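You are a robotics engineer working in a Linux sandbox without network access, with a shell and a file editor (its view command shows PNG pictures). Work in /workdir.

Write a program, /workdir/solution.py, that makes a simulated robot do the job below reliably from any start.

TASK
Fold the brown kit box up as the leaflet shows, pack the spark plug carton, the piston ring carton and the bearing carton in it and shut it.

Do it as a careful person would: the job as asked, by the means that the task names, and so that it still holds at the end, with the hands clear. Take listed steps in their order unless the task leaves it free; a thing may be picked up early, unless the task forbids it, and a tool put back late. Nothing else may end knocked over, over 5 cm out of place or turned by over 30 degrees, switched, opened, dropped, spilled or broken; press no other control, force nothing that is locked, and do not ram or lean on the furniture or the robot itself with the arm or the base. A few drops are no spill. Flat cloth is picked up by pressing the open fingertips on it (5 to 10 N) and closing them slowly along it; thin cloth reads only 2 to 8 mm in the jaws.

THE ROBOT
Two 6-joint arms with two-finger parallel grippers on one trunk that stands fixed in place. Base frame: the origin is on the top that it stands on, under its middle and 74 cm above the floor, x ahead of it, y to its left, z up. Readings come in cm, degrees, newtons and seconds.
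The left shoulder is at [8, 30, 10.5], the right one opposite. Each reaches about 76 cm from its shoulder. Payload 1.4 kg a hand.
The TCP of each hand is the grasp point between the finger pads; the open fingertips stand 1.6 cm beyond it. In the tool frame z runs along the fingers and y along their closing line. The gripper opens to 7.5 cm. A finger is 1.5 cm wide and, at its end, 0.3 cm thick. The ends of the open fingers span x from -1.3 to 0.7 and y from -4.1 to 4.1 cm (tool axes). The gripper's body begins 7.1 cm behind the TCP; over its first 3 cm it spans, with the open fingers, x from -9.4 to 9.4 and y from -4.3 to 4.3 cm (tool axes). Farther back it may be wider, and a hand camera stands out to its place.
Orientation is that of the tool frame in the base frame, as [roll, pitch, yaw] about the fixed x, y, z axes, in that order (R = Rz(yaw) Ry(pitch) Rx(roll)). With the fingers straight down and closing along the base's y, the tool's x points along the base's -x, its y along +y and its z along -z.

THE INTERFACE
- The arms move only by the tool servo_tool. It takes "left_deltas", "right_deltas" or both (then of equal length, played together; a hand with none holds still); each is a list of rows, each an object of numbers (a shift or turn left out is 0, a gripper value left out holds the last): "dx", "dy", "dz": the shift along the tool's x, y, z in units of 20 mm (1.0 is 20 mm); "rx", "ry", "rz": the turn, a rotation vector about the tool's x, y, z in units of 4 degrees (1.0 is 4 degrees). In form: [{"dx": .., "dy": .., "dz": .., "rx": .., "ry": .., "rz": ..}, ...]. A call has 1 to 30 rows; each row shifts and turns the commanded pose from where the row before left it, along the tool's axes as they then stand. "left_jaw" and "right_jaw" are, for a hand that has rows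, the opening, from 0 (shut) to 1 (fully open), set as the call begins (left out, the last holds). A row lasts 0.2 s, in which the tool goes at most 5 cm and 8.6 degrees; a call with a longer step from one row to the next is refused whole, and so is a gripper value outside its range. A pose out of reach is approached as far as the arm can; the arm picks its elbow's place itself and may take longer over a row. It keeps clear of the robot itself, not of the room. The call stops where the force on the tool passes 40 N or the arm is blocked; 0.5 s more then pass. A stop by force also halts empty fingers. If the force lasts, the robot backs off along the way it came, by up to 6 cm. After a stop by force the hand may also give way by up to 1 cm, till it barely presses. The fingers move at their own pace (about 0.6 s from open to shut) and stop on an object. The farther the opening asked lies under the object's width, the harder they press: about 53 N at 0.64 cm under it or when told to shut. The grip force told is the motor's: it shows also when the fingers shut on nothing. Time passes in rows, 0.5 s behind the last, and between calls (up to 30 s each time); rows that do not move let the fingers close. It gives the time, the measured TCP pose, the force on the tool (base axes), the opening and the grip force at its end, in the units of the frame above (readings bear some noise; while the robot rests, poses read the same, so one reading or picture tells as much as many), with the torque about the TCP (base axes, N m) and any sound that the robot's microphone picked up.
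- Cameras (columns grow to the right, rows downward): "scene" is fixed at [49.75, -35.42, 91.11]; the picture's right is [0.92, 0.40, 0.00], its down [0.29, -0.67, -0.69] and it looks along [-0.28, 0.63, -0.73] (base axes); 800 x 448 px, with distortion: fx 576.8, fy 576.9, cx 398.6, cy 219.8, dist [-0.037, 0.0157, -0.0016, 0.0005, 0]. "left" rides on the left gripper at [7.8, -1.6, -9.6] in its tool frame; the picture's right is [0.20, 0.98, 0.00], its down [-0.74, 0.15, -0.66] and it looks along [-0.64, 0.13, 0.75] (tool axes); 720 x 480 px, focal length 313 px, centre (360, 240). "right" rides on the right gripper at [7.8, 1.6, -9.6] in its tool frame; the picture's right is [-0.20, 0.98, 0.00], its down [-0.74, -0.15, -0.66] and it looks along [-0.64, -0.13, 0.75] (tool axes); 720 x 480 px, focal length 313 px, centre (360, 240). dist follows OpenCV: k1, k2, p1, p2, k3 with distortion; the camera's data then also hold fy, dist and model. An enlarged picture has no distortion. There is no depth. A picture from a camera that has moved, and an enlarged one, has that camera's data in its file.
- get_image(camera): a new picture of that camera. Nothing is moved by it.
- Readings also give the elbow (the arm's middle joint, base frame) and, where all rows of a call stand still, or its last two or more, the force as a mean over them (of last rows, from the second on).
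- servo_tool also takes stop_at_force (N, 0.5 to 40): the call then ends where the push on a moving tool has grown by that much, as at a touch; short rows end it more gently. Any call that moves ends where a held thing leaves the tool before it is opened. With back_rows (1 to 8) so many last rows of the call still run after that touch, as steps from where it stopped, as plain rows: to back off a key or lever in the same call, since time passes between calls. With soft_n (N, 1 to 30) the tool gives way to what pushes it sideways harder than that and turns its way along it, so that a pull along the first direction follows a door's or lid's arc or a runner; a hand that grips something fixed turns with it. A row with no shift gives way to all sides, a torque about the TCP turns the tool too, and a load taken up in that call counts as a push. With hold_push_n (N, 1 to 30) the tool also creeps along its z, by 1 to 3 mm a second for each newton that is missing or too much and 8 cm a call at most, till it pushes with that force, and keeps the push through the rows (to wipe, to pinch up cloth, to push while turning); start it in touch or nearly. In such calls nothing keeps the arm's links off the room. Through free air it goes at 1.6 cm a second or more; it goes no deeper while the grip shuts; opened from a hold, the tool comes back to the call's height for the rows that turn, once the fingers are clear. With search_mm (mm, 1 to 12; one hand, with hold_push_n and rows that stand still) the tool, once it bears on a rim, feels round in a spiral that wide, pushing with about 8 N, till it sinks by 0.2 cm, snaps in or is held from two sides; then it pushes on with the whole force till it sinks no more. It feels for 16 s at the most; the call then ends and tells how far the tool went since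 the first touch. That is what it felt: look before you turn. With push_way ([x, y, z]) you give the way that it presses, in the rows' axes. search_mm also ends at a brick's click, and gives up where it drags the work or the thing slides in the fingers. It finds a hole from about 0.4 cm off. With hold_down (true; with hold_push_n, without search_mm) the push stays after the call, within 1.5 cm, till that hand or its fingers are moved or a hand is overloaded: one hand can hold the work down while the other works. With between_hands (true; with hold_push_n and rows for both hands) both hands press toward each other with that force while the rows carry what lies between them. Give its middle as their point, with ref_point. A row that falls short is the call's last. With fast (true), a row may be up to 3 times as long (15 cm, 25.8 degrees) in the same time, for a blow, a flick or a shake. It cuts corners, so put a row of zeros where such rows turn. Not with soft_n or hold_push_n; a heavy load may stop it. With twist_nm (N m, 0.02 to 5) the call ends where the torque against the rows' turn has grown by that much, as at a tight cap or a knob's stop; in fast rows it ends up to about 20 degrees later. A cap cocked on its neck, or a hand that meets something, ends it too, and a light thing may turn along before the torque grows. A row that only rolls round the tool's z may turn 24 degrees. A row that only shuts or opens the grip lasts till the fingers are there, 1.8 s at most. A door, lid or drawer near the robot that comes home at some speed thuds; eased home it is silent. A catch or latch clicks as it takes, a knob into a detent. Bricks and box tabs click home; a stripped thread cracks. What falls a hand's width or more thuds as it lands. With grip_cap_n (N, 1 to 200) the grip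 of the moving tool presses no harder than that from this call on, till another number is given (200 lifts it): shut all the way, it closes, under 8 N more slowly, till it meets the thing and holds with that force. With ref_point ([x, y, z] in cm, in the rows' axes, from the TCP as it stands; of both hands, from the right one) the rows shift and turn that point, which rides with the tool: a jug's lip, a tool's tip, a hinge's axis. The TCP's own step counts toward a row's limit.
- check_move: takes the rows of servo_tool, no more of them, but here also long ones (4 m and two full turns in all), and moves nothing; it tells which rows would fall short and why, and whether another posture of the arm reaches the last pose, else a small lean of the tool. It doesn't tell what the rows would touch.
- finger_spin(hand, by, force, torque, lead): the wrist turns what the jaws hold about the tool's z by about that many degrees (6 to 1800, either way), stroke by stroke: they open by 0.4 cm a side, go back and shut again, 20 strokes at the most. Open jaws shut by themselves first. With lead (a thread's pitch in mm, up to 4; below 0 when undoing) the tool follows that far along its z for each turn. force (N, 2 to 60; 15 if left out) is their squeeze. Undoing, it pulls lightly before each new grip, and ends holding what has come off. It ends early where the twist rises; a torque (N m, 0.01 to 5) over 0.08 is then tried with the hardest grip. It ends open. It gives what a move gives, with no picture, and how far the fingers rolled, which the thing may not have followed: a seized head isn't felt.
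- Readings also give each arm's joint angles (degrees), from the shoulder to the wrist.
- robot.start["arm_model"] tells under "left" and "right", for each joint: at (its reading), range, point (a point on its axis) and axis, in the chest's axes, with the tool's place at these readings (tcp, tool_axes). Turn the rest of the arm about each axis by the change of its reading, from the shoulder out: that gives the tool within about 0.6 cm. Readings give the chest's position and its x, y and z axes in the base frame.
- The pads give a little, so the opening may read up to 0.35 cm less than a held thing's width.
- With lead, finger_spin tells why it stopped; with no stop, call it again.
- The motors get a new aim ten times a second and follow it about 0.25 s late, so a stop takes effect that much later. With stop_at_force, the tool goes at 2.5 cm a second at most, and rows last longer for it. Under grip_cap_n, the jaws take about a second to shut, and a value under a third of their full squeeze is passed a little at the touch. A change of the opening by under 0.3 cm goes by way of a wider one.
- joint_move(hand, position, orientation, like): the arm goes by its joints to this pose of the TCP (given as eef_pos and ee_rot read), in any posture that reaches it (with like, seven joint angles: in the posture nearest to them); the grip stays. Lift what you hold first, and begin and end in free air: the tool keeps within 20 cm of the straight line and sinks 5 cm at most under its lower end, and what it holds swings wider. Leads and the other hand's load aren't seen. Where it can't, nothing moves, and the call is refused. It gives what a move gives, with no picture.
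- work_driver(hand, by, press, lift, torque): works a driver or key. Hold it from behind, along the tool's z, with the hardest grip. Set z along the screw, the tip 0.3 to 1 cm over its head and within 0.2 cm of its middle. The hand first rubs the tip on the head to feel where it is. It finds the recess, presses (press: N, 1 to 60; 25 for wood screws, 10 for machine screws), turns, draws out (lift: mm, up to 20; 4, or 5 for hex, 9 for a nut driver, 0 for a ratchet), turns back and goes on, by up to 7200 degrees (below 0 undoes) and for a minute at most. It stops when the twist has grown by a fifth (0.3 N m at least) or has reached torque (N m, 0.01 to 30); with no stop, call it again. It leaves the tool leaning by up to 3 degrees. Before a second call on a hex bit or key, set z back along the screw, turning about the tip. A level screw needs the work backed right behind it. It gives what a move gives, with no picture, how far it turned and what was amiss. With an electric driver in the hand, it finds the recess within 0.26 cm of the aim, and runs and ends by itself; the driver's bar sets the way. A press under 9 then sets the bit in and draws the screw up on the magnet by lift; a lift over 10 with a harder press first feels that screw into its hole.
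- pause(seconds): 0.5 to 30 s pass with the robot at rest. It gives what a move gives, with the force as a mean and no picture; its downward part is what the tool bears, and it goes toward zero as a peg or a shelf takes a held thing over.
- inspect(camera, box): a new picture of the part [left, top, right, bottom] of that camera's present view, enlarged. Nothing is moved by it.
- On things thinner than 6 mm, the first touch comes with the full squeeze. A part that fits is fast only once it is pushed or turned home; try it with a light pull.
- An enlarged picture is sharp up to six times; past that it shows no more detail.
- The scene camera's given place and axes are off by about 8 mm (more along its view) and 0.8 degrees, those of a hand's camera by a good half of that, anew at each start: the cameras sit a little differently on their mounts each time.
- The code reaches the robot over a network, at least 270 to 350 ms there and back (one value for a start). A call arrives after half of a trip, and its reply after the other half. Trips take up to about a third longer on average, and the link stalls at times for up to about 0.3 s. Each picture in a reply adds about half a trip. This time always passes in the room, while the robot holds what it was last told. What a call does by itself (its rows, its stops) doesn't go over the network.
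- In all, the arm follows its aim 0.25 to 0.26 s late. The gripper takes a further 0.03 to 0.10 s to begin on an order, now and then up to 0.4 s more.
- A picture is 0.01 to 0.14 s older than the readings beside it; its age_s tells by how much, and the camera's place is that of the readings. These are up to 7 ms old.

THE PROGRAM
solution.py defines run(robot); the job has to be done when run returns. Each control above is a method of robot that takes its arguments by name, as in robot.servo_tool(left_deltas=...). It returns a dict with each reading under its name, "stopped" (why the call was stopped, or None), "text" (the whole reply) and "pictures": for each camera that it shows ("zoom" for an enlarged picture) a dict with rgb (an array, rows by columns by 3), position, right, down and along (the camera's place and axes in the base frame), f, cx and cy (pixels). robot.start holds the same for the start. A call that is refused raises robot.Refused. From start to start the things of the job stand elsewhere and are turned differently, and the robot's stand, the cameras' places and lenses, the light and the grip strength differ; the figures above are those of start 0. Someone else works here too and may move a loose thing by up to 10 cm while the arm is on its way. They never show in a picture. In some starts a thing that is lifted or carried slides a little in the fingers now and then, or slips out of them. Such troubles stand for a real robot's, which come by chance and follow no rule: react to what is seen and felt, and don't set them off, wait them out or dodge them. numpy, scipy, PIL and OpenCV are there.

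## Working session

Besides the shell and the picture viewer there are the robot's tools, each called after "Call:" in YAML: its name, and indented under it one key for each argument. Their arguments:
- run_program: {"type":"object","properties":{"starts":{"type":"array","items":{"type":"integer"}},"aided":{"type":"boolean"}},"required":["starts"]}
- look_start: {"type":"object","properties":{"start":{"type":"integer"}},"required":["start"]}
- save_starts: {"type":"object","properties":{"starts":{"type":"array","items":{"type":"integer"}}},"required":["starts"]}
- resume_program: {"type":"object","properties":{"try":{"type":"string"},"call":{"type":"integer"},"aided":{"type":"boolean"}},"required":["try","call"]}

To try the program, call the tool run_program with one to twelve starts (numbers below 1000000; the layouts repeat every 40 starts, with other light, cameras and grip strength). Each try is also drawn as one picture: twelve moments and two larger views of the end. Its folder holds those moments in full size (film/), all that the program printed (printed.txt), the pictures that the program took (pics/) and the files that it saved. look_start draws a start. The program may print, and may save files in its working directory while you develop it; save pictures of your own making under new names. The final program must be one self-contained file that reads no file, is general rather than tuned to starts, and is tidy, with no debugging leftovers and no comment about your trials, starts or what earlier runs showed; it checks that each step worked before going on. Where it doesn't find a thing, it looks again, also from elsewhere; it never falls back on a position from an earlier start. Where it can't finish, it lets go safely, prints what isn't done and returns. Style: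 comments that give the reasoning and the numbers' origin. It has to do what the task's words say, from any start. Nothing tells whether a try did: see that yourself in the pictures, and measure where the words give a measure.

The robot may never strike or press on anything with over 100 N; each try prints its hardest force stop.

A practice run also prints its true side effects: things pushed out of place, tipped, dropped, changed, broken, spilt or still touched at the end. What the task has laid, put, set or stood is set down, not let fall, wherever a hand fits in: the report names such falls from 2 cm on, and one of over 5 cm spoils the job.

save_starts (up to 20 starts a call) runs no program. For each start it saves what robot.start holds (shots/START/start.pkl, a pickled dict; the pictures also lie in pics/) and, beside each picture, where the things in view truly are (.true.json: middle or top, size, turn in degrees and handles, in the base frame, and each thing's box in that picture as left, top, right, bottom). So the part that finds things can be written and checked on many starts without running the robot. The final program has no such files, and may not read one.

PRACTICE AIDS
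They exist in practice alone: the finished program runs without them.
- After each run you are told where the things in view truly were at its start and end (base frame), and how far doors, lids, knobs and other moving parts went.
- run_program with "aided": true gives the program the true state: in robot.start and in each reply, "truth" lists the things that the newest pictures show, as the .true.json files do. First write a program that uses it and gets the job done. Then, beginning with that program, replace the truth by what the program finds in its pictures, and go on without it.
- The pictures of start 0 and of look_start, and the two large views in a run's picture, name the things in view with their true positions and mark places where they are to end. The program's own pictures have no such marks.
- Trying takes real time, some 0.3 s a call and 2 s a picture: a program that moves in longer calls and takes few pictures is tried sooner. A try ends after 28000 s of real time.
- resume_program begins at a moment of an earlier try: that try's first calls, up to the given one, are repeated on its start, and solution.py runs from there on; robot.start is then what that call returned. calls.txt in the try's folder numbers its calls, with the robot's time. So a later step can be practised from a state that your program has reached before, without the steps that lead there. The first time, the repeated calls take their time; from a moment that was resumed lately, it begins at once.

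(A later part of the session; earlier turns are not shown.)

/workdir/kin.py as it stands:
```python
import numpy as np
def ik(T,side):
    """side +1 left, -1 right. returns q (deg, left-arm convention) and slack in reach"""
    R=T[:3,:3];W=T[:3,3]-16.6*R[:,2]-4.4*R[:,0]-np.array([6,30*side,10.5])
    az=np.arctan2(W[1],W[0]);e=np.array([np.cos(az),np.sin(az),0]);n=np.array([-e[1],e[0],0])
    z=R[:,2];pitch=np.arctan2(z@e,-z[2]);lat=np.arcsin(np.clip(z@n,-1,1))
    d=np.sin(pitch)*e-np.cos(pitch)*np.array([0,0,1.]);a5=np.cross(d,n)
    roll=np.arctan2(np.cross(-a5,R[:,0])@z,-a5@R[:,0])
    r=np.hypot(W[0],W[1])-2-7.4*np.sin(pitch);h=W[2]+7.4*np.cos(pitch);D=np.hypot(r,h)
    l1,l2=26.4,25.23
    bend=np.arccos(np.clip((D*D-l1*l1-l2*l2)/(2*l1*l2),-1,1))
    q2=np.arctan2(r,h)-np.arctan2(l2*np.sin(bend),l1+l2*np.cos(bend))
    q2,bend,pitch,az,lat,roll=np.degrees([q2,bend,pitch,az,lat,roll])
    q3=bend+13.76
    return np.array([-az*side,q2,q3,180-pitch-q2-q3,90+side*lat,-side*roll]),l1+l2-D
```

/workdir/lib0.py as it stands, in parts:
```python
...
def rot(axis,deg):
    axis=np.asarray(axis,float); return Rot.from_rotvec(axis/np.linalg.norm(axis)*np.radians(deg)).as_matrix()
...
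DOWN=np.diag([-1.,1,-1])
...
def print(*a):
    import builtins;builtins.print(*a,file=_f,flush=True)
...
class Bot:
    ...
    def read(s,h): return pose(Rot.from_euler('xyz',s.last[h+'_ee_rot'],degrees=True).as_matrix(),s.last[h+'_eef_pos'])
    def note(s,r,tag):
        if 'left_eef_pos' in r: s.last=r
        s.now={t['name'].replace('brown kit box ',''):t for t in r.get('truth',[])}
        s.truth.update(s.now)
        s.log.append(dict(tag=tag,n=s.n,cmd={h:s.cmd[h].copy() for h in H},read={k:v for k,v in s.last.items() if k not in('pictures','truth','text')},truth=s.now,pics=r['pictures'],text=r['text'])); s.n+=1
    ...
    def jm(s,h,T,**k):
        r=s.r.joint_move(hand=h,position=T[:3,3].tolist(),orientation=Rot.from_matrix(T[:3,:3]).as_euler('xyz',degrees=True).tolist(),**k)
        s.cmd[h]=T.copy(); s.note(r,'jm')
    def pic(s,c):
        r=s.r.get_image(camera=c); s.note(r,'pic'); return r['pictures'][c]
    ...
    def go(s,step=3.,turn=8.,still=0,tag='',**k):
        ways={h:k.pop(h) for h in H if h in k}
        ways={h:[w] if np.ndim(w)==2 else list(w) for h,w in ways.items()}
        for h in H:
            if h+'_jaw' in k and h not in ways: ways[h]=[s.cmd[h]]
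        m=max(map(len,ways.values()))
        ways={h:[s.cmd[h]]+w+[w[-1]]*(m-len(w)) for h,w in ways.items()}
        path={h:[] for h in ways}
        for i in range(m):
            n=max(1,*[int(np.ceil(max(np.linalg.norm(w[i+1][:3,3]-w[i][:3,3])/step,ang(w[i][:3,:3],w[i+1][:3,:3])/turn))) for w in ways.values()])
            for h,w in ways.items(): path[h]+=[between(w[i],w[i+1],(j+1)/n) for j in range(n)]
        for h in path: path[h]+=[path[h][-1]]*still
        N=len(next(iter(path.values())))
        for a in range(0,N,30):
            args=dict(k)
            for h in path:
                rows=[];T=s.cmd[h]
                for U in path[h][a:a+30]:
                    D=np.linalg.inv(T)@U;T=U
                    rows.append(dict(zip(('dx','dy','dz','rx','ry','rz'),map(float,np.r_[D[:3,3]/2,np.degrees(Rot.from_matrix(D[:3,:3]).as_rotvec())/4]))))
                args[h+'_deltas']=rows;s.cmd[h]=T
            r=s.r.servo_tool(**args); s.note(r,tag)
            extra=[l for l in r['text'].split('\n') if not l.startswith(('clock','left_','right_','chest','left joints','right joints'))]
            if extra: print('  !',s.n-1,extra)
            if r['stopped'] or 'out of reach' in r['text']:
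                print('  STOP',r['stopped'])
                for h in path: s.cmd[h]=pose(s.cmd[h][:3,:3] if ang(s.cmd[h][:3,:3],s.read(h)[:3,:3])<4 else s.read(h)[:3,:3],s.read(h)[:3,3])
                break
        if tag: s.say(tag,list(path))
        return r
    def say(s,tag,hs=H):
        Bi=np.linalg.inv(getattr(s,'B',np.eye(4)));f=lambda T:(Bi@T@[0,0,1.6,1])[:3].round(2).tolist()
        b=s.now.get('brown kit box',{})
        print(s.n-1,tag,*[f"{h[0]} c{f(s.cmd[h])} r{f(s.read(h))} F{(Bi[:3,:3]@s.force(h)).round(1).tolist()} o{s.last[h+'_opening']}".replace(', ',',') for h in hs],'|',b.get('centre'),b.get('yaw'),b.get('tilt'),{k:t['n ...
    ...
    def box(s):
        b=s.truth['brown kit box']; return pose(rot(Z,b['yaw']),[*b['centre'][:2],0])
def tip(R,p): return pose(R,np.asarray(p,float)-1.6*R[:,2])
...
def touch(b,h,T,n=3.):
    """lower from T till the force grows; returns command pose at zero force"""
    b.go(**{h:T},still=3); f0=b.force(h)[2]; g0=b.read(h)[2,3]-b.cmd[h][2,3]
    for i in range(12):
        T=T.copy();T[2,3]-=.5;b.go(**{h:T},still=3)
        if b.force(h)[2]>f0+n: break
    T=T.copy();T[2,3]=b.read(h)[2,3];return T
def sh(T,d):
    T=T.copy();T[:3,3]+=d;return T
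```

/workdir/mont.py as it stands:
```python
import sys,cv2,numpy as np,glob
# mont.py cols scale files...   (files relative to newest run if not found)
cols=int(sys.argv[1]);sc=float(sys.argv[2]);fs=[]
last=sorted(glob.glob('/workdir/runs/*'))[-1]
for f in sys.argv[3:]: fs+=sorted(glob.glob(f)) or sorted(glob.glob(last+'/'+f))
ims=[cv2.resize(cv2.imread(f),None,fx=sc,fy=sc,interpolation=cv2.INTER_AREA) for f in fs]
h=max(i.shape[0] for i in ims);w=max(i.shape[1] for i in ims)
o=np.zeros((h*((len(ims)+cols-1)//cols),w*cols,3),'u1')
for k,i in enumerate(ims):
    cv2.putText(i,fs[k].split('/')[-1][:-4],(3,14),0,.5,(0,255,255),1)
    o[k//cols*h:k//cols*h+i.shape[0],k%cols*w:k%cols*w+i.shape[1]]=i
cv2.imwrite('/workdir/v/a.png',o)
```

```bash
cd /workdir && ./pr ; python3 mont.py 2 .6 'a*.png'
```

```text
5 down l c[11.51,-4.0,2.15] r[11.49,-3.97,2.52] F[-0.3,-0.0,0.6] o7.51 r c[-8.0,0.0,-1.8] r[-8.1,-0.18,0.44] F[0.5,1.9,17.5] o0.0 | [27.0, -10.2, 0.2] 138.0 0 {}
11 in l c[11.51,-4.0,0.85] r[11.49,-3.93,1.08] F[0.4,-0.4,2.0] o7.51 | [27.0, -10.2, 0.2] 138.0 0 {}
12 in l c[10.01,-4.0,0.85] r[11.29,-4.12,0.92] F[3.5,-0.3,1.4] o7.51 | [27.0, -10.2, 0.2] 138.0 0 {}
13 in l c[9.01,-4.0,0.85] r[10.64,-4.2,0.85] F[4.0,-0.8,1.6] o7.51 | [27.0, -10.2, 0.2] 138.0 0 {}
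14 in l c[8.01,-4.0,0.85] r[10.05,-4.24,0.77] F[4.3,-0.5,1.6] o7.51 | [27.0, -10.2, 0.2] 138.0 0 {}
15 in l c[7.01,-4.0,0.85] r[10.0,-4.33,0.68] F[7.2,-0.8,2.6] o7.51 | [27.0, -10.2, 0.2] 138.0 0 {}
17 fold l c[7.01,-4.0,1.35] r[9.9,-4.49,0.76] F[6.6,-1.3,-0.6] o7.51 | [27.1, -10.2, 0.2] 137.0 0 {'right side': 1.1}
18 fold l c[7.01,-4.0,1.65] r[9.88,-4.49,0.92] F[5.4,-1.4,-1.3] o7.51 | [27.1, -10.2, 0.2] 137.0 0 {'right side': 2.7}
19 fold l c[7.01,-4.0,1.95] r[9.88,-4.52,1.06] F[5.3,-1.0,-1.5] o7.51 | [27.1, -10.2, 0.2] 137.0 0 {'right side': 3.0}
20 fold l c[7.01,-4.0,2.35] r[9.84,-4.54,1.31] F[3.9,-0.2,-1.4] o7.51 | [27.1, -10.2, 0.3] 137.0 1 {'left side': 1.0, 'right side': 3.3}
21 fold l c[7.01,-4.0,3.05] r[9.83,-4.57,1.7] F[4.1,-0.3,-2.2] o7.51 | [27.1, -10.2, 0.4] 137.0 2 {'left side': 1.8, 'right side': 3.7, 'back wall': 0.6}
24 down l c[11.95,-4.0,3.37] r[11.91,-4.0,3.23] F[-1.4,0.9,0.1] o7.51 r c[-8.0,0.0,-1.8] r[-8.19,-0.25,0.44] F[0.9,2.3,16.1] o0.0 | [27.1, -10.2, 0.2] 137.0 0 {'left side': 1.4, 'right side': 0.8}
29 in l c[11.95,-4.0,2.45] r[11.89,-3.97,2.69] F[0.5,0.0,1.7] o7.51 | [27.1, -10.2, 0.2] 137.0 0 {'left side': 1.4, 'right side': 0.8}
30 in l c[10.45,-4.0,2.45] r[11.73,-4.09,2.55] F[7.0,0.1,5.7] o7.51 | [27.1, -10.2, 0.2] 137.0 0 {'left side': 1.4, 'right side': 0.8}
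31 in l c[9.45,-4.0,2.45] r[11.62,-4.11,2.4] F[9.9,1.0,8.9] o7.51 | [27.1, -10.2, 0.2] 137.0 0 {'left side': 1.4, 'right side': 0.8}
32 in l c[8.45,-4.0,2.45] r[11.53,-4.15,2.24] F[11.5,1.9,12.7] o7.51 | [27.1, -10.2, 0.2] 137.0 0 {'left side': 1.4, 'right side': 0.8}
33 in l c[7.45,-4.0,2.45] r[11.42,-4.18,2.06] F[13.0,2.0,13.7] o7.51 | [27.2, -10.2, 0.2] 137.0 0 {'left side': 1.4, 'right side': 0.8}
35 fold l c[7.45,-4.0,2.95] r[10.15,-4.35,2.29] F[7.2,0.0,4.8] o7.51 | [27.2, -10.2, 0.2] 137.0 0 {'left side': 1.3, 'right side': 0.7}
36 fold l c[7.45,-4.0,3.25] r[10.15,-4.35,2.3] F[6.6,-0.8,3.0] o7.51 | [27.2, -10.2, 0.2] 137.0 0 {'left side': 1.3, 'right side': 0.7}
37 fold l c[7.45,-4.0,3.55] r[10.12,-4.35,2.31] F[6.9,-1.2,0.7] o7.51 | [27.2, -10.2, 0.2] 137.0 0 {'left side': 1.3, 'right side': 0.7}
38 fold l c[7.45,-4.0,3.95] r[10.08,-4.44,2.46] F[5.7,-1.3,-1.1] o7.51 | [27.3, -10.2, 0.2] 137.0 0 {'left side': 1.3, 'right side': 1.8}
39 fold l c[7.45,-4.0,4.65] r[10.05,-4.44,2.88] F[4.7,-0.9,-1.4] o7.51 | [27.3, -10.2, 0.3] 137.0 1 {'left side': 1.3, 'right side': 2.8}
42 down l c[12.79,-4.0,4.37] r[12.76,-4.02,4.34] F[-1.1,1.3,-0.0] o7.51 r c[-8.0,0.0,-1.8] r[-8.28,-0.3,0.44] F[0.7,2.1,16.0] o0.0 | [27.3, -10.2, 0.2] 137.0 0 {'left side': 1.3, 'right side': 1.1}
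46 in l c[12.79,-4.0,3.78] r[12.74,-4.0,4.0] F[1.2,-0.3,1.2] o7.51 | [27.3, -10.2, 0.2] 137.0 0 {'left side': 1.3, 'right side': 1.1}
47 in l c[11.29,-4.0,3.78] r[11.75,-3.92,3.99] F[5.2,-0.1,3.4] o7.51 | [27.3, -10.2, 0.2] 137.0 0 {'left side': 1.3, 'right side': 1.1}
48 in l c[10.29,-4.0,3.78] r[11.32,-3.86,3.94] F[12.8,-0.1,9.6] o7.51 | [27.3, -10.2, 0.2] 137.0 0 {'left side': 1.3, 'right side': 1.0}
  ! 49 ['stops so far: 1, the hardest at 40 N', 'stopped in row 2 (left hand): the force on the tool passed its limit at 40 N (the readings are from after the stop); the commanded pose is now the measured one']
  STOP stopped in row 2 (left hand): the force on the tool passed its limit at 40 N (the readings are from after the stop); the commanded pose is now the measured one
49 in l c[11.22,-3.85,3.94] r[11.24,-3.85,3.92] F[-0.4,0.2,-0.2] o7.51 | [27.5, -10.3, 0.2] 137.0 0 {'left side': 1.3, 'right side': 1.1}
  ! 50 ['stops so far: 1, the hardest at 40 N']
50 in l c[8.29,-4.0,3.78] r[8.58,-4.03,3.91] F[4.4,-0.9,3.2] o7.51 | [29.0, -12.2, 0.2] 134.0 0 {'left side': 0.8}
  ! 52 ['stops so far: 1, the hardest at 40 N']
52 fold l c[8.29,-4.0,4.28] r[8.5,-4.07,3.99] F[1.7,0.0,-0.9] o7.51 | [29.0, -12.3, 0.2] 134.0 0 {'left side': 0.8}
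  ! 53 ['stops so far: 1, the hardest at 40 N']
53 fold l c[8.29,-4.0,4.58] r[8.41,-4.0,4.17] F[0.6,-0.0,-1.4] o7.51 | [29.0, -12.3, 0.2] 134.0 0 {'left side': 0.8}
  ! 54 ['stops so far: 1, the hardest at 40 N']
54 fold l c[8.29,-4.0,4.88] r[8.38,-3.97,4.33] F[0.3,0.2,-1.6] o7.51 | [29.0, -12.3, 0.2] 134.0 0 {'left side': 0.8}
  ! 55 ['stops so far: 1, the hardest at 40 N']
55 fold l c[8.29,-4.0,5.28] r[8.35,-3.96,4.76] F[-0.0,-0.0,-1.4] o7.51 | [29.0, -12.3, 0.2] 134.0 0 {'left side': 0.8}
  ! 56 ['stops so far: 1, the hardest at 40 N']
56 fold l c[8.29,-4.0,5.98] r[8.31,-3.95,5.5] F[0.1,0.1,-1.3] o7.51 | [29.0, -12.3, 0.2] 134.0 0 {'left side': 0.8}
  ! 58 ['stops so far: 1, the hardest at 40 N']
```

View /workdir/v/a.png

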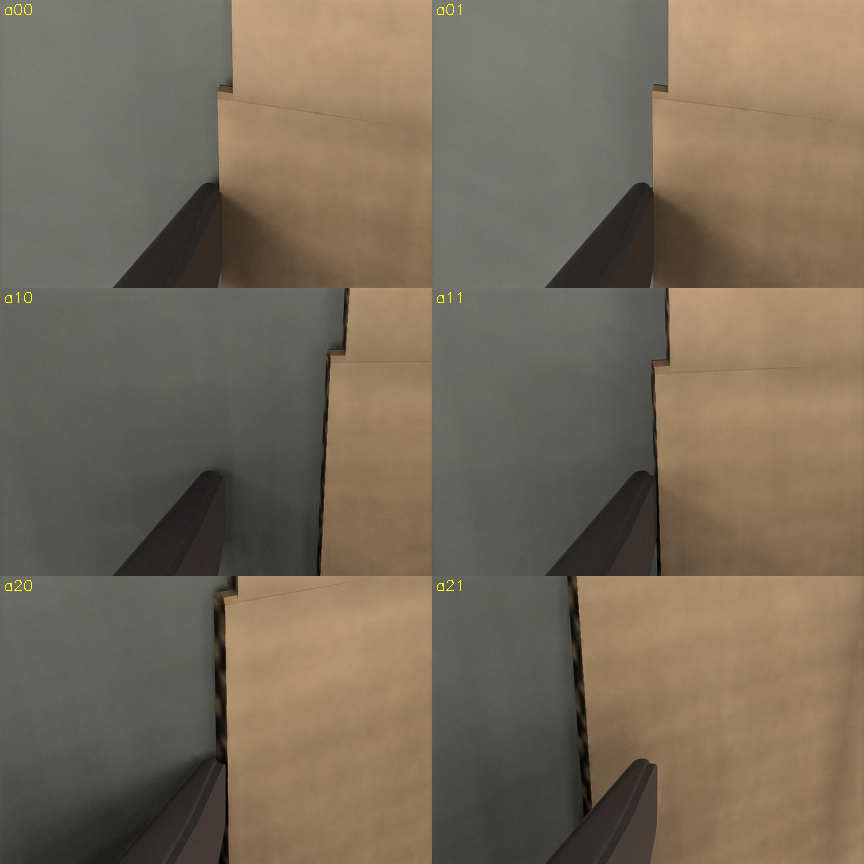

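```bash
cd /workdir
sed -i "s/'left joints','right joints'/'left joints','right joints','stops so'/" lib0.py
cat > e2.py <<'E'
def exp(b):
    B=b.B=b.box(); R=B[:3,:3]
    W=lambda *p:(B@[*p,1])[:3]
    Rr=rot(R[:,1],-35)@rot(Z,48)@DOWN
    b.go(left_jaw=1,right_jaw=0)
    b.jm('right',tip(Rr,W(2,2,6)))
    Rl=rot(R[:,1],12)@rot(Z,-132)@DOWN
    o=-3.75*Rl[:,1]*np.sign(Rl[:,1]@R[:,0])
    b.jm('left',tip(Rl,W(14.8,-2,6)+o)); b.pic('scene')
    b.go(right=tip(Rr,W(2,2,-1.5)),left=tip(Rl,W(14.8,-2,1.5)+o),step=1.5,still=2,tag='down')
    T=touch(b,'left',b.cmd['left'])
    for x in (2,4):
        b.go(left=sh(T,R@[-x,0,-.2]),step=1,still=2,tag='in')
    b.pic('left');b.pic('scene')
    for x,z in ((4,1),(4,2),(4.2,3),(4.7,4),(5.5,4)):
        b.go(left=sh(T,R@[-x,0,z]),still=2,step=1,tag='fold')
    b.pic('left');b.pic('scene')
    Rl=rot(R[:,1],35)@rot(Z,-132)@DOWN
    o=-3.75*Rl[:,1]*np.sign(Rl[:,1]@R[:,0])
    for x,z in ((12,3),(15,2),(9,3.5),(14,2.5),(7.5,3.5),(13,2.5),(6,3.5),(12,2.5),(5,3),(12,3)):
        b.go(left=tip(Rl,W(x,-2,z)+o),still=2,step=1,tag='fold')
        if x<7:b.pic('left');b.pic('scene')
    b.note(b.r.pause(seconds=10),'p');b.say('pause')
E
cat lib0.py e2.py > solution.py; python3 dry.py 15
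```

```text
dry ok 44
```

Call:
run_program:
  starts: [15]
  aided: true

```text
start 15: the program ran to its end; ended at 66 s after 36 calls; force stops 1, the hardest at 40 N; side effects: kit box is still touched; picture: runs/013_start15/film.png
truly, at the start (base frame, cm): brown kit box middle [27.0, -10.2, 0.2], turned 138.0 degrees; spark plug carton middle [29.8, 34.4, 1.5], turned 13.0 degrees; brown kit box inside top [26.8, -10.3, 0.3], turned 138.0 degrees; piston ring carton middle [31.6, 26.9, 1.3], turned 13.0 degrees; bearing carton middle [33.6, 18.7, 1.4], turned 13.0 degrees; spares tray middle [31.7, 26.5, 0.5], turned 13.0 degrees; brown kit box left back ear middle [29.3, -25.2, 0.2], turned to 0.0 degrees (shut 90.0, open 0.0); brown kit box left side middle [35.7, -18.2, 0.2], turned to -0.0 degrees (shut 90.0, open 0.0); brown kit box left lid wing middle [22.1, -31.4, 0.2], turned to 0.0 degrees (shut 90.0, open 0.0); brown kit box left front ear middle [42.1, -11.1, 0.2], turned to -0.0 degrees (shut 90.0, open 0.0); brown kit box back wall middle [20.5, -17.3, 0.2], turned to -0.0 degrees (shut 90.0, open 0.0); brown kit box lid middle [14.4, -24.0, 0.2], turned to 0.0 degrees (shut 90.0, open 0.0); brown kit box front wall middle [33.4, -3.1, 0.2], turned to -0.0 degrees (shut 90.0, open 0.0); brown kit box inner wall middle [37.4, 1.3, 0.2], turned to 0.0 degrees (shut 90.0, open 0.0); brown kit box right front ear middle [24.6, 4.7, 0.2], turned to -0.0 degrees (shut 90.0, open 0.0); brown kit box wall top middle [35.4, -0.9, 0.2], turned to -0.0 degrees (shut 90.0, open 0.0)
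truly, at the end (base frame, cm): brown kit box middle [26.8, -10.1, 0.2], turned 138.0 degrees; spark plug carton middle [29.8, 34.4, 1.5], turned 13.0 degrees; brown kit box inside top [26.6, -10.2, 0.3], turned 138.0 degrees; piston ring carton middle [31.6, 26.9, 1.3], turned 13.0 degrees; bearing carton middle [33.6, 18.7, 1.4], turned 13.0 degrees; brown kit box back wall middle [20.3, -17.2, 0.2], turned to 0.0 degrees (shut 90.0, open 0.0); brown kit box wall top middle [35.2, -0.8, 0.2], turned to -0.0 degrees (shut 90.0, open 0.0); brown kit box inner wall middle [37.2, 1.4, 0.2], turned to -0.0 degrees (shut 90.0, open 0.0); brown kit box front wall middle [33.2, -3.0, 0.2], turned to -0.0 degrees (shut 90.0, open 0.0); brown kit box right front ear middle [24.4, 4.9, 0.2], turned to -0.0 degrees (shut 90.0, open 0.0); brown kit box right side middle [18.0, -2.1, 0.2], turned to 0.0 degrees (shut 90.0, open 0.0); brown kit box left side middle [35.5, -18.1, 0.2], turned to 0.0 degrees (shut 90.0, open 0.0); brown kit box right back ear middle [11.6, -9.2, 0.2], turned to 0.0 degrees (shut 90.0, open 0.0); brown kit box lid middle [14.2, -23.9, 0.2], turned to -0.0 degrees (shut 90.0, open 0.0); brown kit box left front ear middle [41.9, -11.0, 0.2], turned to -0.0 degrees (shut 90.0, open 0.0); brown kit box right lid wing middle [6.1, -16.9, 0.2], turned to 0.0 degrees (shut 90.0, open 0.0)
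truly, parts that move: brown kit box left back ear turns from 90 (shut) to 0 (open) degrees: 0 at the start, 0 to 0 on the way, 0 at the end; brown kit box left side turns from 90 (shut) to 0 (open) degrees: -0 at the start, -0 to -0 on the way, 0 at the end; brown kit box left lid wing turns from 90 (shut) to 0 (open) degrees: 0 at the start, 0 to 0 on the way, 0 at the end; brown kit box left front ear turns from 90 (shut) to 0 (open) degrees: -0 at the start, -0 to -0 on the way, -0 at the end; brown kit box back wall turns from 90 (shut) to 0 (open) degrees: -0 at the start, -0 to -0 on the way, 0 at the end; brown kit box lid turns from 90 (shut) to 0 (open) degrees: 0 at the start, 0 to 0 on the way, -0 at the end; brown kit box front wall turns from 90 (shut) to 0 (open) degrees: -0 at the start, -0 to -0 on the way, -0 at the end; brown kit box inner wall turns from 90 (shut) to 0 (open) degrees: 0 at the start, 0 to 0 on the way, -0 at the end
```

```bash
cd /workdir && ./pr ; python3 mont.py 2 .6 'pics/0[1-9]*left.png'
```

```text
5 down l c[11.13,-2.0,2.28] r[5.87,-11.16,4.72] F[0.2,-0.3,0.9] o7.51 r c[2.0,2.0,-1.5] r[1.64,2.16,0.44] F[-4.0,-0.5,12.1] o0.0 | [26.9, -10.2, 0.2] 138.0 0 {}
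11 in l c[9.13,-2.0,2.94] r[4.28,-12.12,5.24] F[2.6,-0.1,-0.6] o7.51 | [26.9, -10.2, 0.2] 138.0 0 {}
12 in l c[7.13,-2.0,2.94] r[2.61,-13.17,5.28] F[1.8,-0.1,-0.4] o7.51 | [26.9, -10.2, 0.2] 138.0 0 {}
15 fold l c[7.13,-2.0,4.14] r[2.79,-13.24,5.93] F[0.6,0.1,-0.9] o7.51 | [26.9, -10.2, 0.2] 138.0 0 {}
16 fold l c[7.13,-2.0,5.14] r[2.76,-13.27,6.73] F[-0.3,0.6,-0.9] o7.51 | [26.9, -10.2, 0.2] 138.0 0 {}
17 fold l c[6.93,-2.0,6.14] r[2.66,-13.4,7.71] F[0.6,0.3,-1.0] o7.51 | [26.9, -10.2, 0.2] 138.0 0 {}
18 fold l c[6.43,-2.0,7.14] r[2.31,-13.68,9.06] F[2.2,-0.2,-1.4] o7.51 | [26.9, -10.2, 0.2] 138.0 0 {}
19 fold l c[5.63,-2.0,7.14] r[1.58,-14.17,9.51] F[3.3,-0.4,-1.5] o7.51 | [26.9, -10.2, 0.2] 138.0 0 {}
22 fold l c[8.93,-2.0,5.15] r[4.22,-12.43,6.97] F[-2.1,0.7,0.2] o7.51 | [26.9, -10.2, 0.2] 138.0 0 {}
23 fold l c[11.93,-2.0,4.15] r[6.67,-10.82,5.91] F[-1.8,0.3,0.3] o7.51 | [26.8, -10.2, 0.2] 138.0 0 {}
24 fold l c[5.93,-2.0,5.65] r[1.77,-13.96,8.01] F[2.1,-0.4,-0.6] o7.51 | [26.8, -10.1, 0.2] 138.0 0 {}
25 fold l c[10.93,-2.0,4.65] r[5.74,-11.39,6.41] F[-2.1,0.9,0.4] o7.51 | [26.8, -10.1, 0.2] 138.0 0 {}
26 fold l c[4.43,-2.0,5.65] r[0.55,-14.74,7.92] F[2.3,-0.7,-0.5] o7.51 | [26.8, -10.1, 0.2] 138.0 0 {}
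27 fold l c[9.93,-2.0,4.65] r[4.97,-11.9,6.37] F[-2.3,0.5,-0.2] o7.51 | [26.8, -10.1, 0.2] 138.0 0 {}
28 fold l c[2.93,-2.0,5.65] r[-0.84,-15.43,8.06] F[2.7,-0.6,-0.6] o7.51 | [26.8, -10.1, 0.2] 138.0 0 {}
31 fold l c[8.93,-2.0,4.65] r[4.01,-12.4,6.37] F[-2.1,1.0,0.1] o7.51 | [26.8, -10.1, 0.2] 138.0 0 {}
32 fold l c[1.93,-2.0,5.15] r[-1.62,-15.97,7.47] F[2.6,-0.2,-0.8] o7.51 | [26.8, -10.1, 0.2] 138.0 0 {}
35 fold l c[8.93,-2.0,5.15] r[3.79,-12.43,6.93] F[-2.3,0.5,0.2] o7.51 | [26.8, -10.1, 0.2] 138.0 0 {}
36 pause l c[8.93,-2.0,5.15] r[3.83,-12.42,6.92] F[-1.6,0.4,0.0] o7.51 r c[2.0,2.0,-1.5] r[1.85,2.19,0.42] F[-4.1,-0.6,11.8] o0.0 | [26.8, -10.1, 0.2] 138.0 0 {}
```

View /workdir/v/a.png

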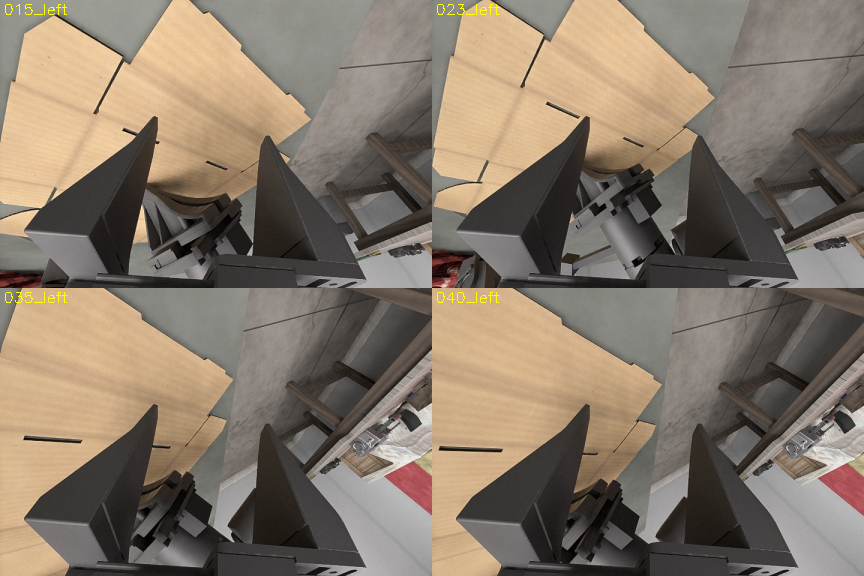

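```bash
cd /workdir && python3 - <<'E'
import pickle
L=pickle.load(open('runs/013_start15/log.pkl','rb'))
print(L[3]['text'])
E
python3 - <<'E'
s=open('/workdir/e2.py').read()
s=s.replace("b.jm('left',tip(Rl,W(14.8,-2,6)+o))","b.go(left=tip(Rl,W(14.8,-2,6)+o),tag='to')")
open('/workdir/e2.py','w').write(s)
E
cat lib0.py e2.py > solution.py; python3 dry.py 15
```

```text
clock: 4.4
left_eef_pos: [29.86, 2.78, 10.2]
left_ee_rot: [166.6, 4.3, 78.8]
left_contact_force: [2.1, 1.8, 0.1]
left_ft_torque: [-0.12, 0.11, -0.01]
left_opening: 7.51
left_grasp_force: 0.0
left_joint angles: [56.7, 14.6, 0.0, 94.0, 58.9, 96.6, -44.8]
left_elbow: [10.71, 22.72, 35.99]
right_eef_pos: [25.24, -11.23, 6.77]
right_ee_rot: [146.3, -1.1, -132.6]
right_contact_force: [-1.5, -0.3, -0.1]
right_ft_torque: [0.01, -0.01, -0.02]
right_opening: 0.0
right_grasp_force: 0.1
right_joint angles: [28.7, 19.7, 0.0, 101.6, 71.7, 58.6, -22.1]
right_elbow: [15.5, -24.81, 35.39]
chest position: [-0.02, 0.0, 10.5]
chest axes: [[1.0, 0.0, 0.0], [0.0, 1.0, 0.0], [0.0, 0.0, 1.0]]
stops so far: 1, the hardest at 40 N
stopped (right hand): the force on the tool passed its limit at 40 N (the readings are from after the stop); the commanded pose is now the measured one
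dry ok 44
```

```bash
cd /workdir && python3 - <<'E'
s=open('/workdir/e2.py').read()
s=s.replace("    b.jm('right',tip(Rr,W(2,2,6)))\n","")
s=s.replace("tag='to');","tag='to');b.go(right=tip(Rr,W(2,2,6)));")
open('/workdir/e2.py','w').write(s)
E
cat lib0.py e2.py > solution.py; python3 dry.py 15
```

```text
dry ok 44
```

Call:
run_program:
  starts: [15]
  aided: true

```text
start 15: the program ran to its end; ended at 69 s after 36 calls; force stops 0; side effects: kit box is still touched; picture: runs/014_start15/film.png
truly, at the start (base frame, cm): brown kit box middle [27.0, -10.2, 0.2], turned 138.0 degrees; spark plug carton middle [29.8, 34.4, 1.5], turned 13.0 degrees; brown kit box inside top [26.8, -10.3, 0.3], turned 138.0 degrees; piston ring carton middle [31.6, 26.9, 1.3], turned 13.0 degrees; bearing carton middle [33.6, 18.7, 1.4], turned 13.0 degrees; spares tray middle [31.7, 26.5, 0.5], turned 13.0 degrees; brown kit box left back ear middle [29.3, -25.2, 0.2], turned to 0.0 degrees (shut 90.0, open 0.0); brown kit box left side middle [35.7, -18.2, 0.2], turned to -0.0 degrees (shut 90.0, open 0.0); brown kit box left lid wing middle [22.1, -31.4, 0.2], turned to 0.0 degrees (shut 90.0, open 0.0); brown kit box left front ear middle [42.1, -11.1, 0.2], turned to -0.0 degrees (shut 90.0, open 0.0); brown kit box back wall middle [20.5, -17.3, 0.2], turned to -0.0 degrees (shut 90.0, open 0.0); brown kit box lid middle [14.4, -24.0, 0.2], turned to 0.0 degrees (shut 90.0, open 0.0); brown kit box front wall middle [33.4, -3.1, 0.2], turned to -0.0 degrees (shut 90.0, open 0.0); brown kit box inner wall middle [37.4, 1.3, 0.2], turned to 0.0 degrees (shut 90.0, open 0.0); brown kit box right front ear middle [24.6, 4.7, 0.2], turned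 to -0.0 degrees (shut 90.0, open 0.0); brown kit box wall top middle [35.4, -0.9, 0.2], turned to -0.0 degrees (shut 90.0, open 0.0)
truly, at the end (base frame, cm): brown kit box middle [26.7, -10.1, 0.2], turned 138.0 degrees; spark plug carton middle [29.8, 34.4, 1.5], turned 13.0 degrees; brown kit box inside top [26.6, -10.2, 0.3], turned 138.0 degrees; piston ring carton middle [31.6, 26.9, 1.3], turned 13.0 degrees; bearing carton middle [33.6, 18.7, 1.4], turned 13.0 degrees; brown kit box right side middle [18.0, -2.1, 0.2], turned to 0.0 degrees (shut 90.0, open 0.0); brown kit box back wall middle [20.3, -17.2, 0.2], turned to 0.0 degrees (shut 90.0, open 0.0); brown kit box right front ear middle [24.4, 4.9, 0.2], turned to -0.0 degrees (shut 90.0, open 0.0); brown kit box front wall middle [33.2, -3.0, 0.2], turned to 0.0 degrees (shut 90.0, open 0.0); brown kit box left side middle [35.5, -18.0, 0.2], turned to 0.0 degrees (shut 90.0, open 0.0); brown kit box right back ear middle [11.6, -9.2, 0.2], turned to 0.0 degrees (shut 90.0, open 0.0); brown kit box wall top middle [35.2, -0.8, 0.2], turned to -0.0 degrees (shut 90.0, open 0.0); brown kit box left front ear middle [41.9, -11.0, 0.2], turned to -0.0 degrees (shut 90.0, open 0.0); brown kit box lid middle [14.2, -23.8, 0.2], turned to -0.0 degrees (shut 90.0, open 0.0); brown kit box inner wall middle [37.2, 1.4, 0.2], turned to -0.0 degrees (shut 90.0, open 0.0); brown kit box right lid wing middle [6.1, -16.9, 0.2], turned to 0.0 degrees (shut 90.0, open 0.0)
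truly, parts that move: brown kit box left back ear turns from 90 (shut) to 0 (open) degrees: 0 at the start, 0 to 0 on the way, 0 at the end; brown kit box left side turns from 90 (shut) to 0 (open) degrees: -0 at the start, -0 to -0 on the way, 0 at the end; brown kit box left lid wing turns from 90 (shut) to 0 (open) degrees: 0 at the start, 0 to 0 on the way, -0 at the end; brown kit box left front ear turns from 90 (shut) to 0 (open) degrees: -0 at the start, -0 to -0 on the way, -0 at the end; brown kit box back wall turns from 90 (shut) to 0 (open) degrees: -0 at the start, -0 to -0 on the way, 0 at the end; brown kit box lid turns from 90 (shut) to 0 (open) degrees: 0 at the start, 0 to 0 on the way, -0 at the end; brown kit box front wall turns from 90 (shut) to 0 (open) degrees: -0 at the start, -0 to -0 on the way, 0 at the end; brown kit box inner wall turns from 90 (shut) to 0 (open) degrees: 0 at the start, 0 to 0 on the way, -0 at the end
```

```bash
cd /workdir && ./pr ; python3 mont.py 2 .6 'pics/0[1-9]*left.png'
```

```text
2 to l c[11.13,-2.0,6.78] r[11.4,-2.24,6.89] F[2.4,-0.7,-0.6] o7.51 | [27.0, -10.2, 0.2] 138.0 0 {}
5 down l c[11.13,-2.0,2.28] r[11.08,-1.99,2.79] F[0.1,-0.1,0.8] o7.51 r c[2.0,2.0,-1.5] r[1.93,1.73,0.38] F[-3.9,-0.5,10.8] o0.0 | [26.9, -10.2, 0.2] 138.0 0 {}
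11 in l c[9.13,-2.0,1.04] r[10.62,-2.19,1.04] F[3.2,-0.7,1.3] o7.51 | [26.9, -10.2, 0.2] 138.0 0 {}
12 in l c[7.13,-2.0,1.04] r[10.1,-2.28,0.78] F[6.6,0.3,1.4] o7.51 | [26.9, -10.2, 0.2] 138.0 0 {}
15 fold l c[7.13,-2.0,2.24] r[10.07,-2.31,1.31] F[6.3,-0.2,-2.2] o7.51 | [26.9, -10.2, 0.2] 138.0 0 {'right side': 5.8}
16 fold l c[7.13,-2.0,3.24] r[7.93,-1.91,2.65] F[-0.0,0.7,-0.6] o7.51 | [26.9, -10.2, 0.2] 138.0 0 {}
17 fold l c[6.93,-2.0,4.24] r[7.29,-1.79,3.57] F[0.4,-0.0,-1.1] o7.51 | [26.9, -10.2, 0.2] 138.0 0 {}
18 fold l c[6.43,-2.0,5.24] r[6.63,-1.72,4.94] F[0.8,-0.2,-0.6] o7.51 | [26.9, -10.2, 0.2] 138.0 0 {}
19 fold l c[5.63,-2.0,5.24] r[5.79,-1.72,5.56] F[2.3,-1.0,-0.5] o7.51 | [26.9, -10.1, 0.2] 138.0 0 {}
22 fold l c[8.93,-2.0,5.15] r[8.86,-1.91,5.05] F[-1.5,1.0,0.1] o7.51 | [26.8, -10.1, 0.2] 138.0 0 {}
23 fold l c[11.93,-2.0,4.15] r[11.89,-1.95,4.11] F[-1.5,1.0,0.4] o7.51 | [26.8, -10.1, 0.2] 138.0 0 {}
24 fold l c[5.93,-2.0,5.65] r[6.0,-1.96,5.81] F[1.8,-1.1,-0.4] o7.51 | [26.8, -10.1, 0.2] 138.0 0 {}
25 fold l c[10.93,-2.0,4.65] r[10.82,-1.9,4.57] F[-1.4,1.1,0.0] o7.51 | [26.8, -10.1, 0.2] 138.0 0 {}
26 fold l c[4.43,-2.0,5.65] r[4.56,-1.92,5.86] F[1.8,-1.1,-0.6] o7.51 | [26.8, -10.1, 0.2] 138.0 0 {}
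27 fold l c[9.93,-2.0,4.65] r[9.85,-2.03,4.48] F[-1.7,1.2,-0.2] o7.51 | [26.8, -10.1, 0.2] 138.0 0 {}
28 fold l c[2.93,-2.0,5.65] r[3.02,-1.96,5.78] F[2.2,-0.5,-0.2] o7.51 | [26.8, -10.1, 0.2] 138.0 0 {}
31 fold l c[8.93,-2.0,4.65] r[8.8,-2.06,4.42] F[-1.4,0.9,-0.0] o7.51 | [26.8, -10.1, 0.2] 138.0 0 {}
32 fold l c[1.93,-2.0,5.15] r[2.53,-1.99,5.24] F[4.7,-1.1,1.1] o7.49 | [26.8, -10.1, 0.2] 138.0 0 {}
35 fold l c[8.93,-2.0,5.15] r[8.69,-1.76,5.05] F[-1.6,0.6,0.0] o7.51 | [26.8, -10.1, 0.2] 138.0 0 {}
36 pause l c[8.93,-2.0,5.15] r[8.73,-1.77,5.03] F[-1.3,0.6,-0.0] o7.51 r c[2.0,2.0,-1.5] r[2.15,1.75,0.41] F[-3.7,-0.5,10.5] o0.0 | [26.7, -10.1, 0.2] 138.0 0 {}
```

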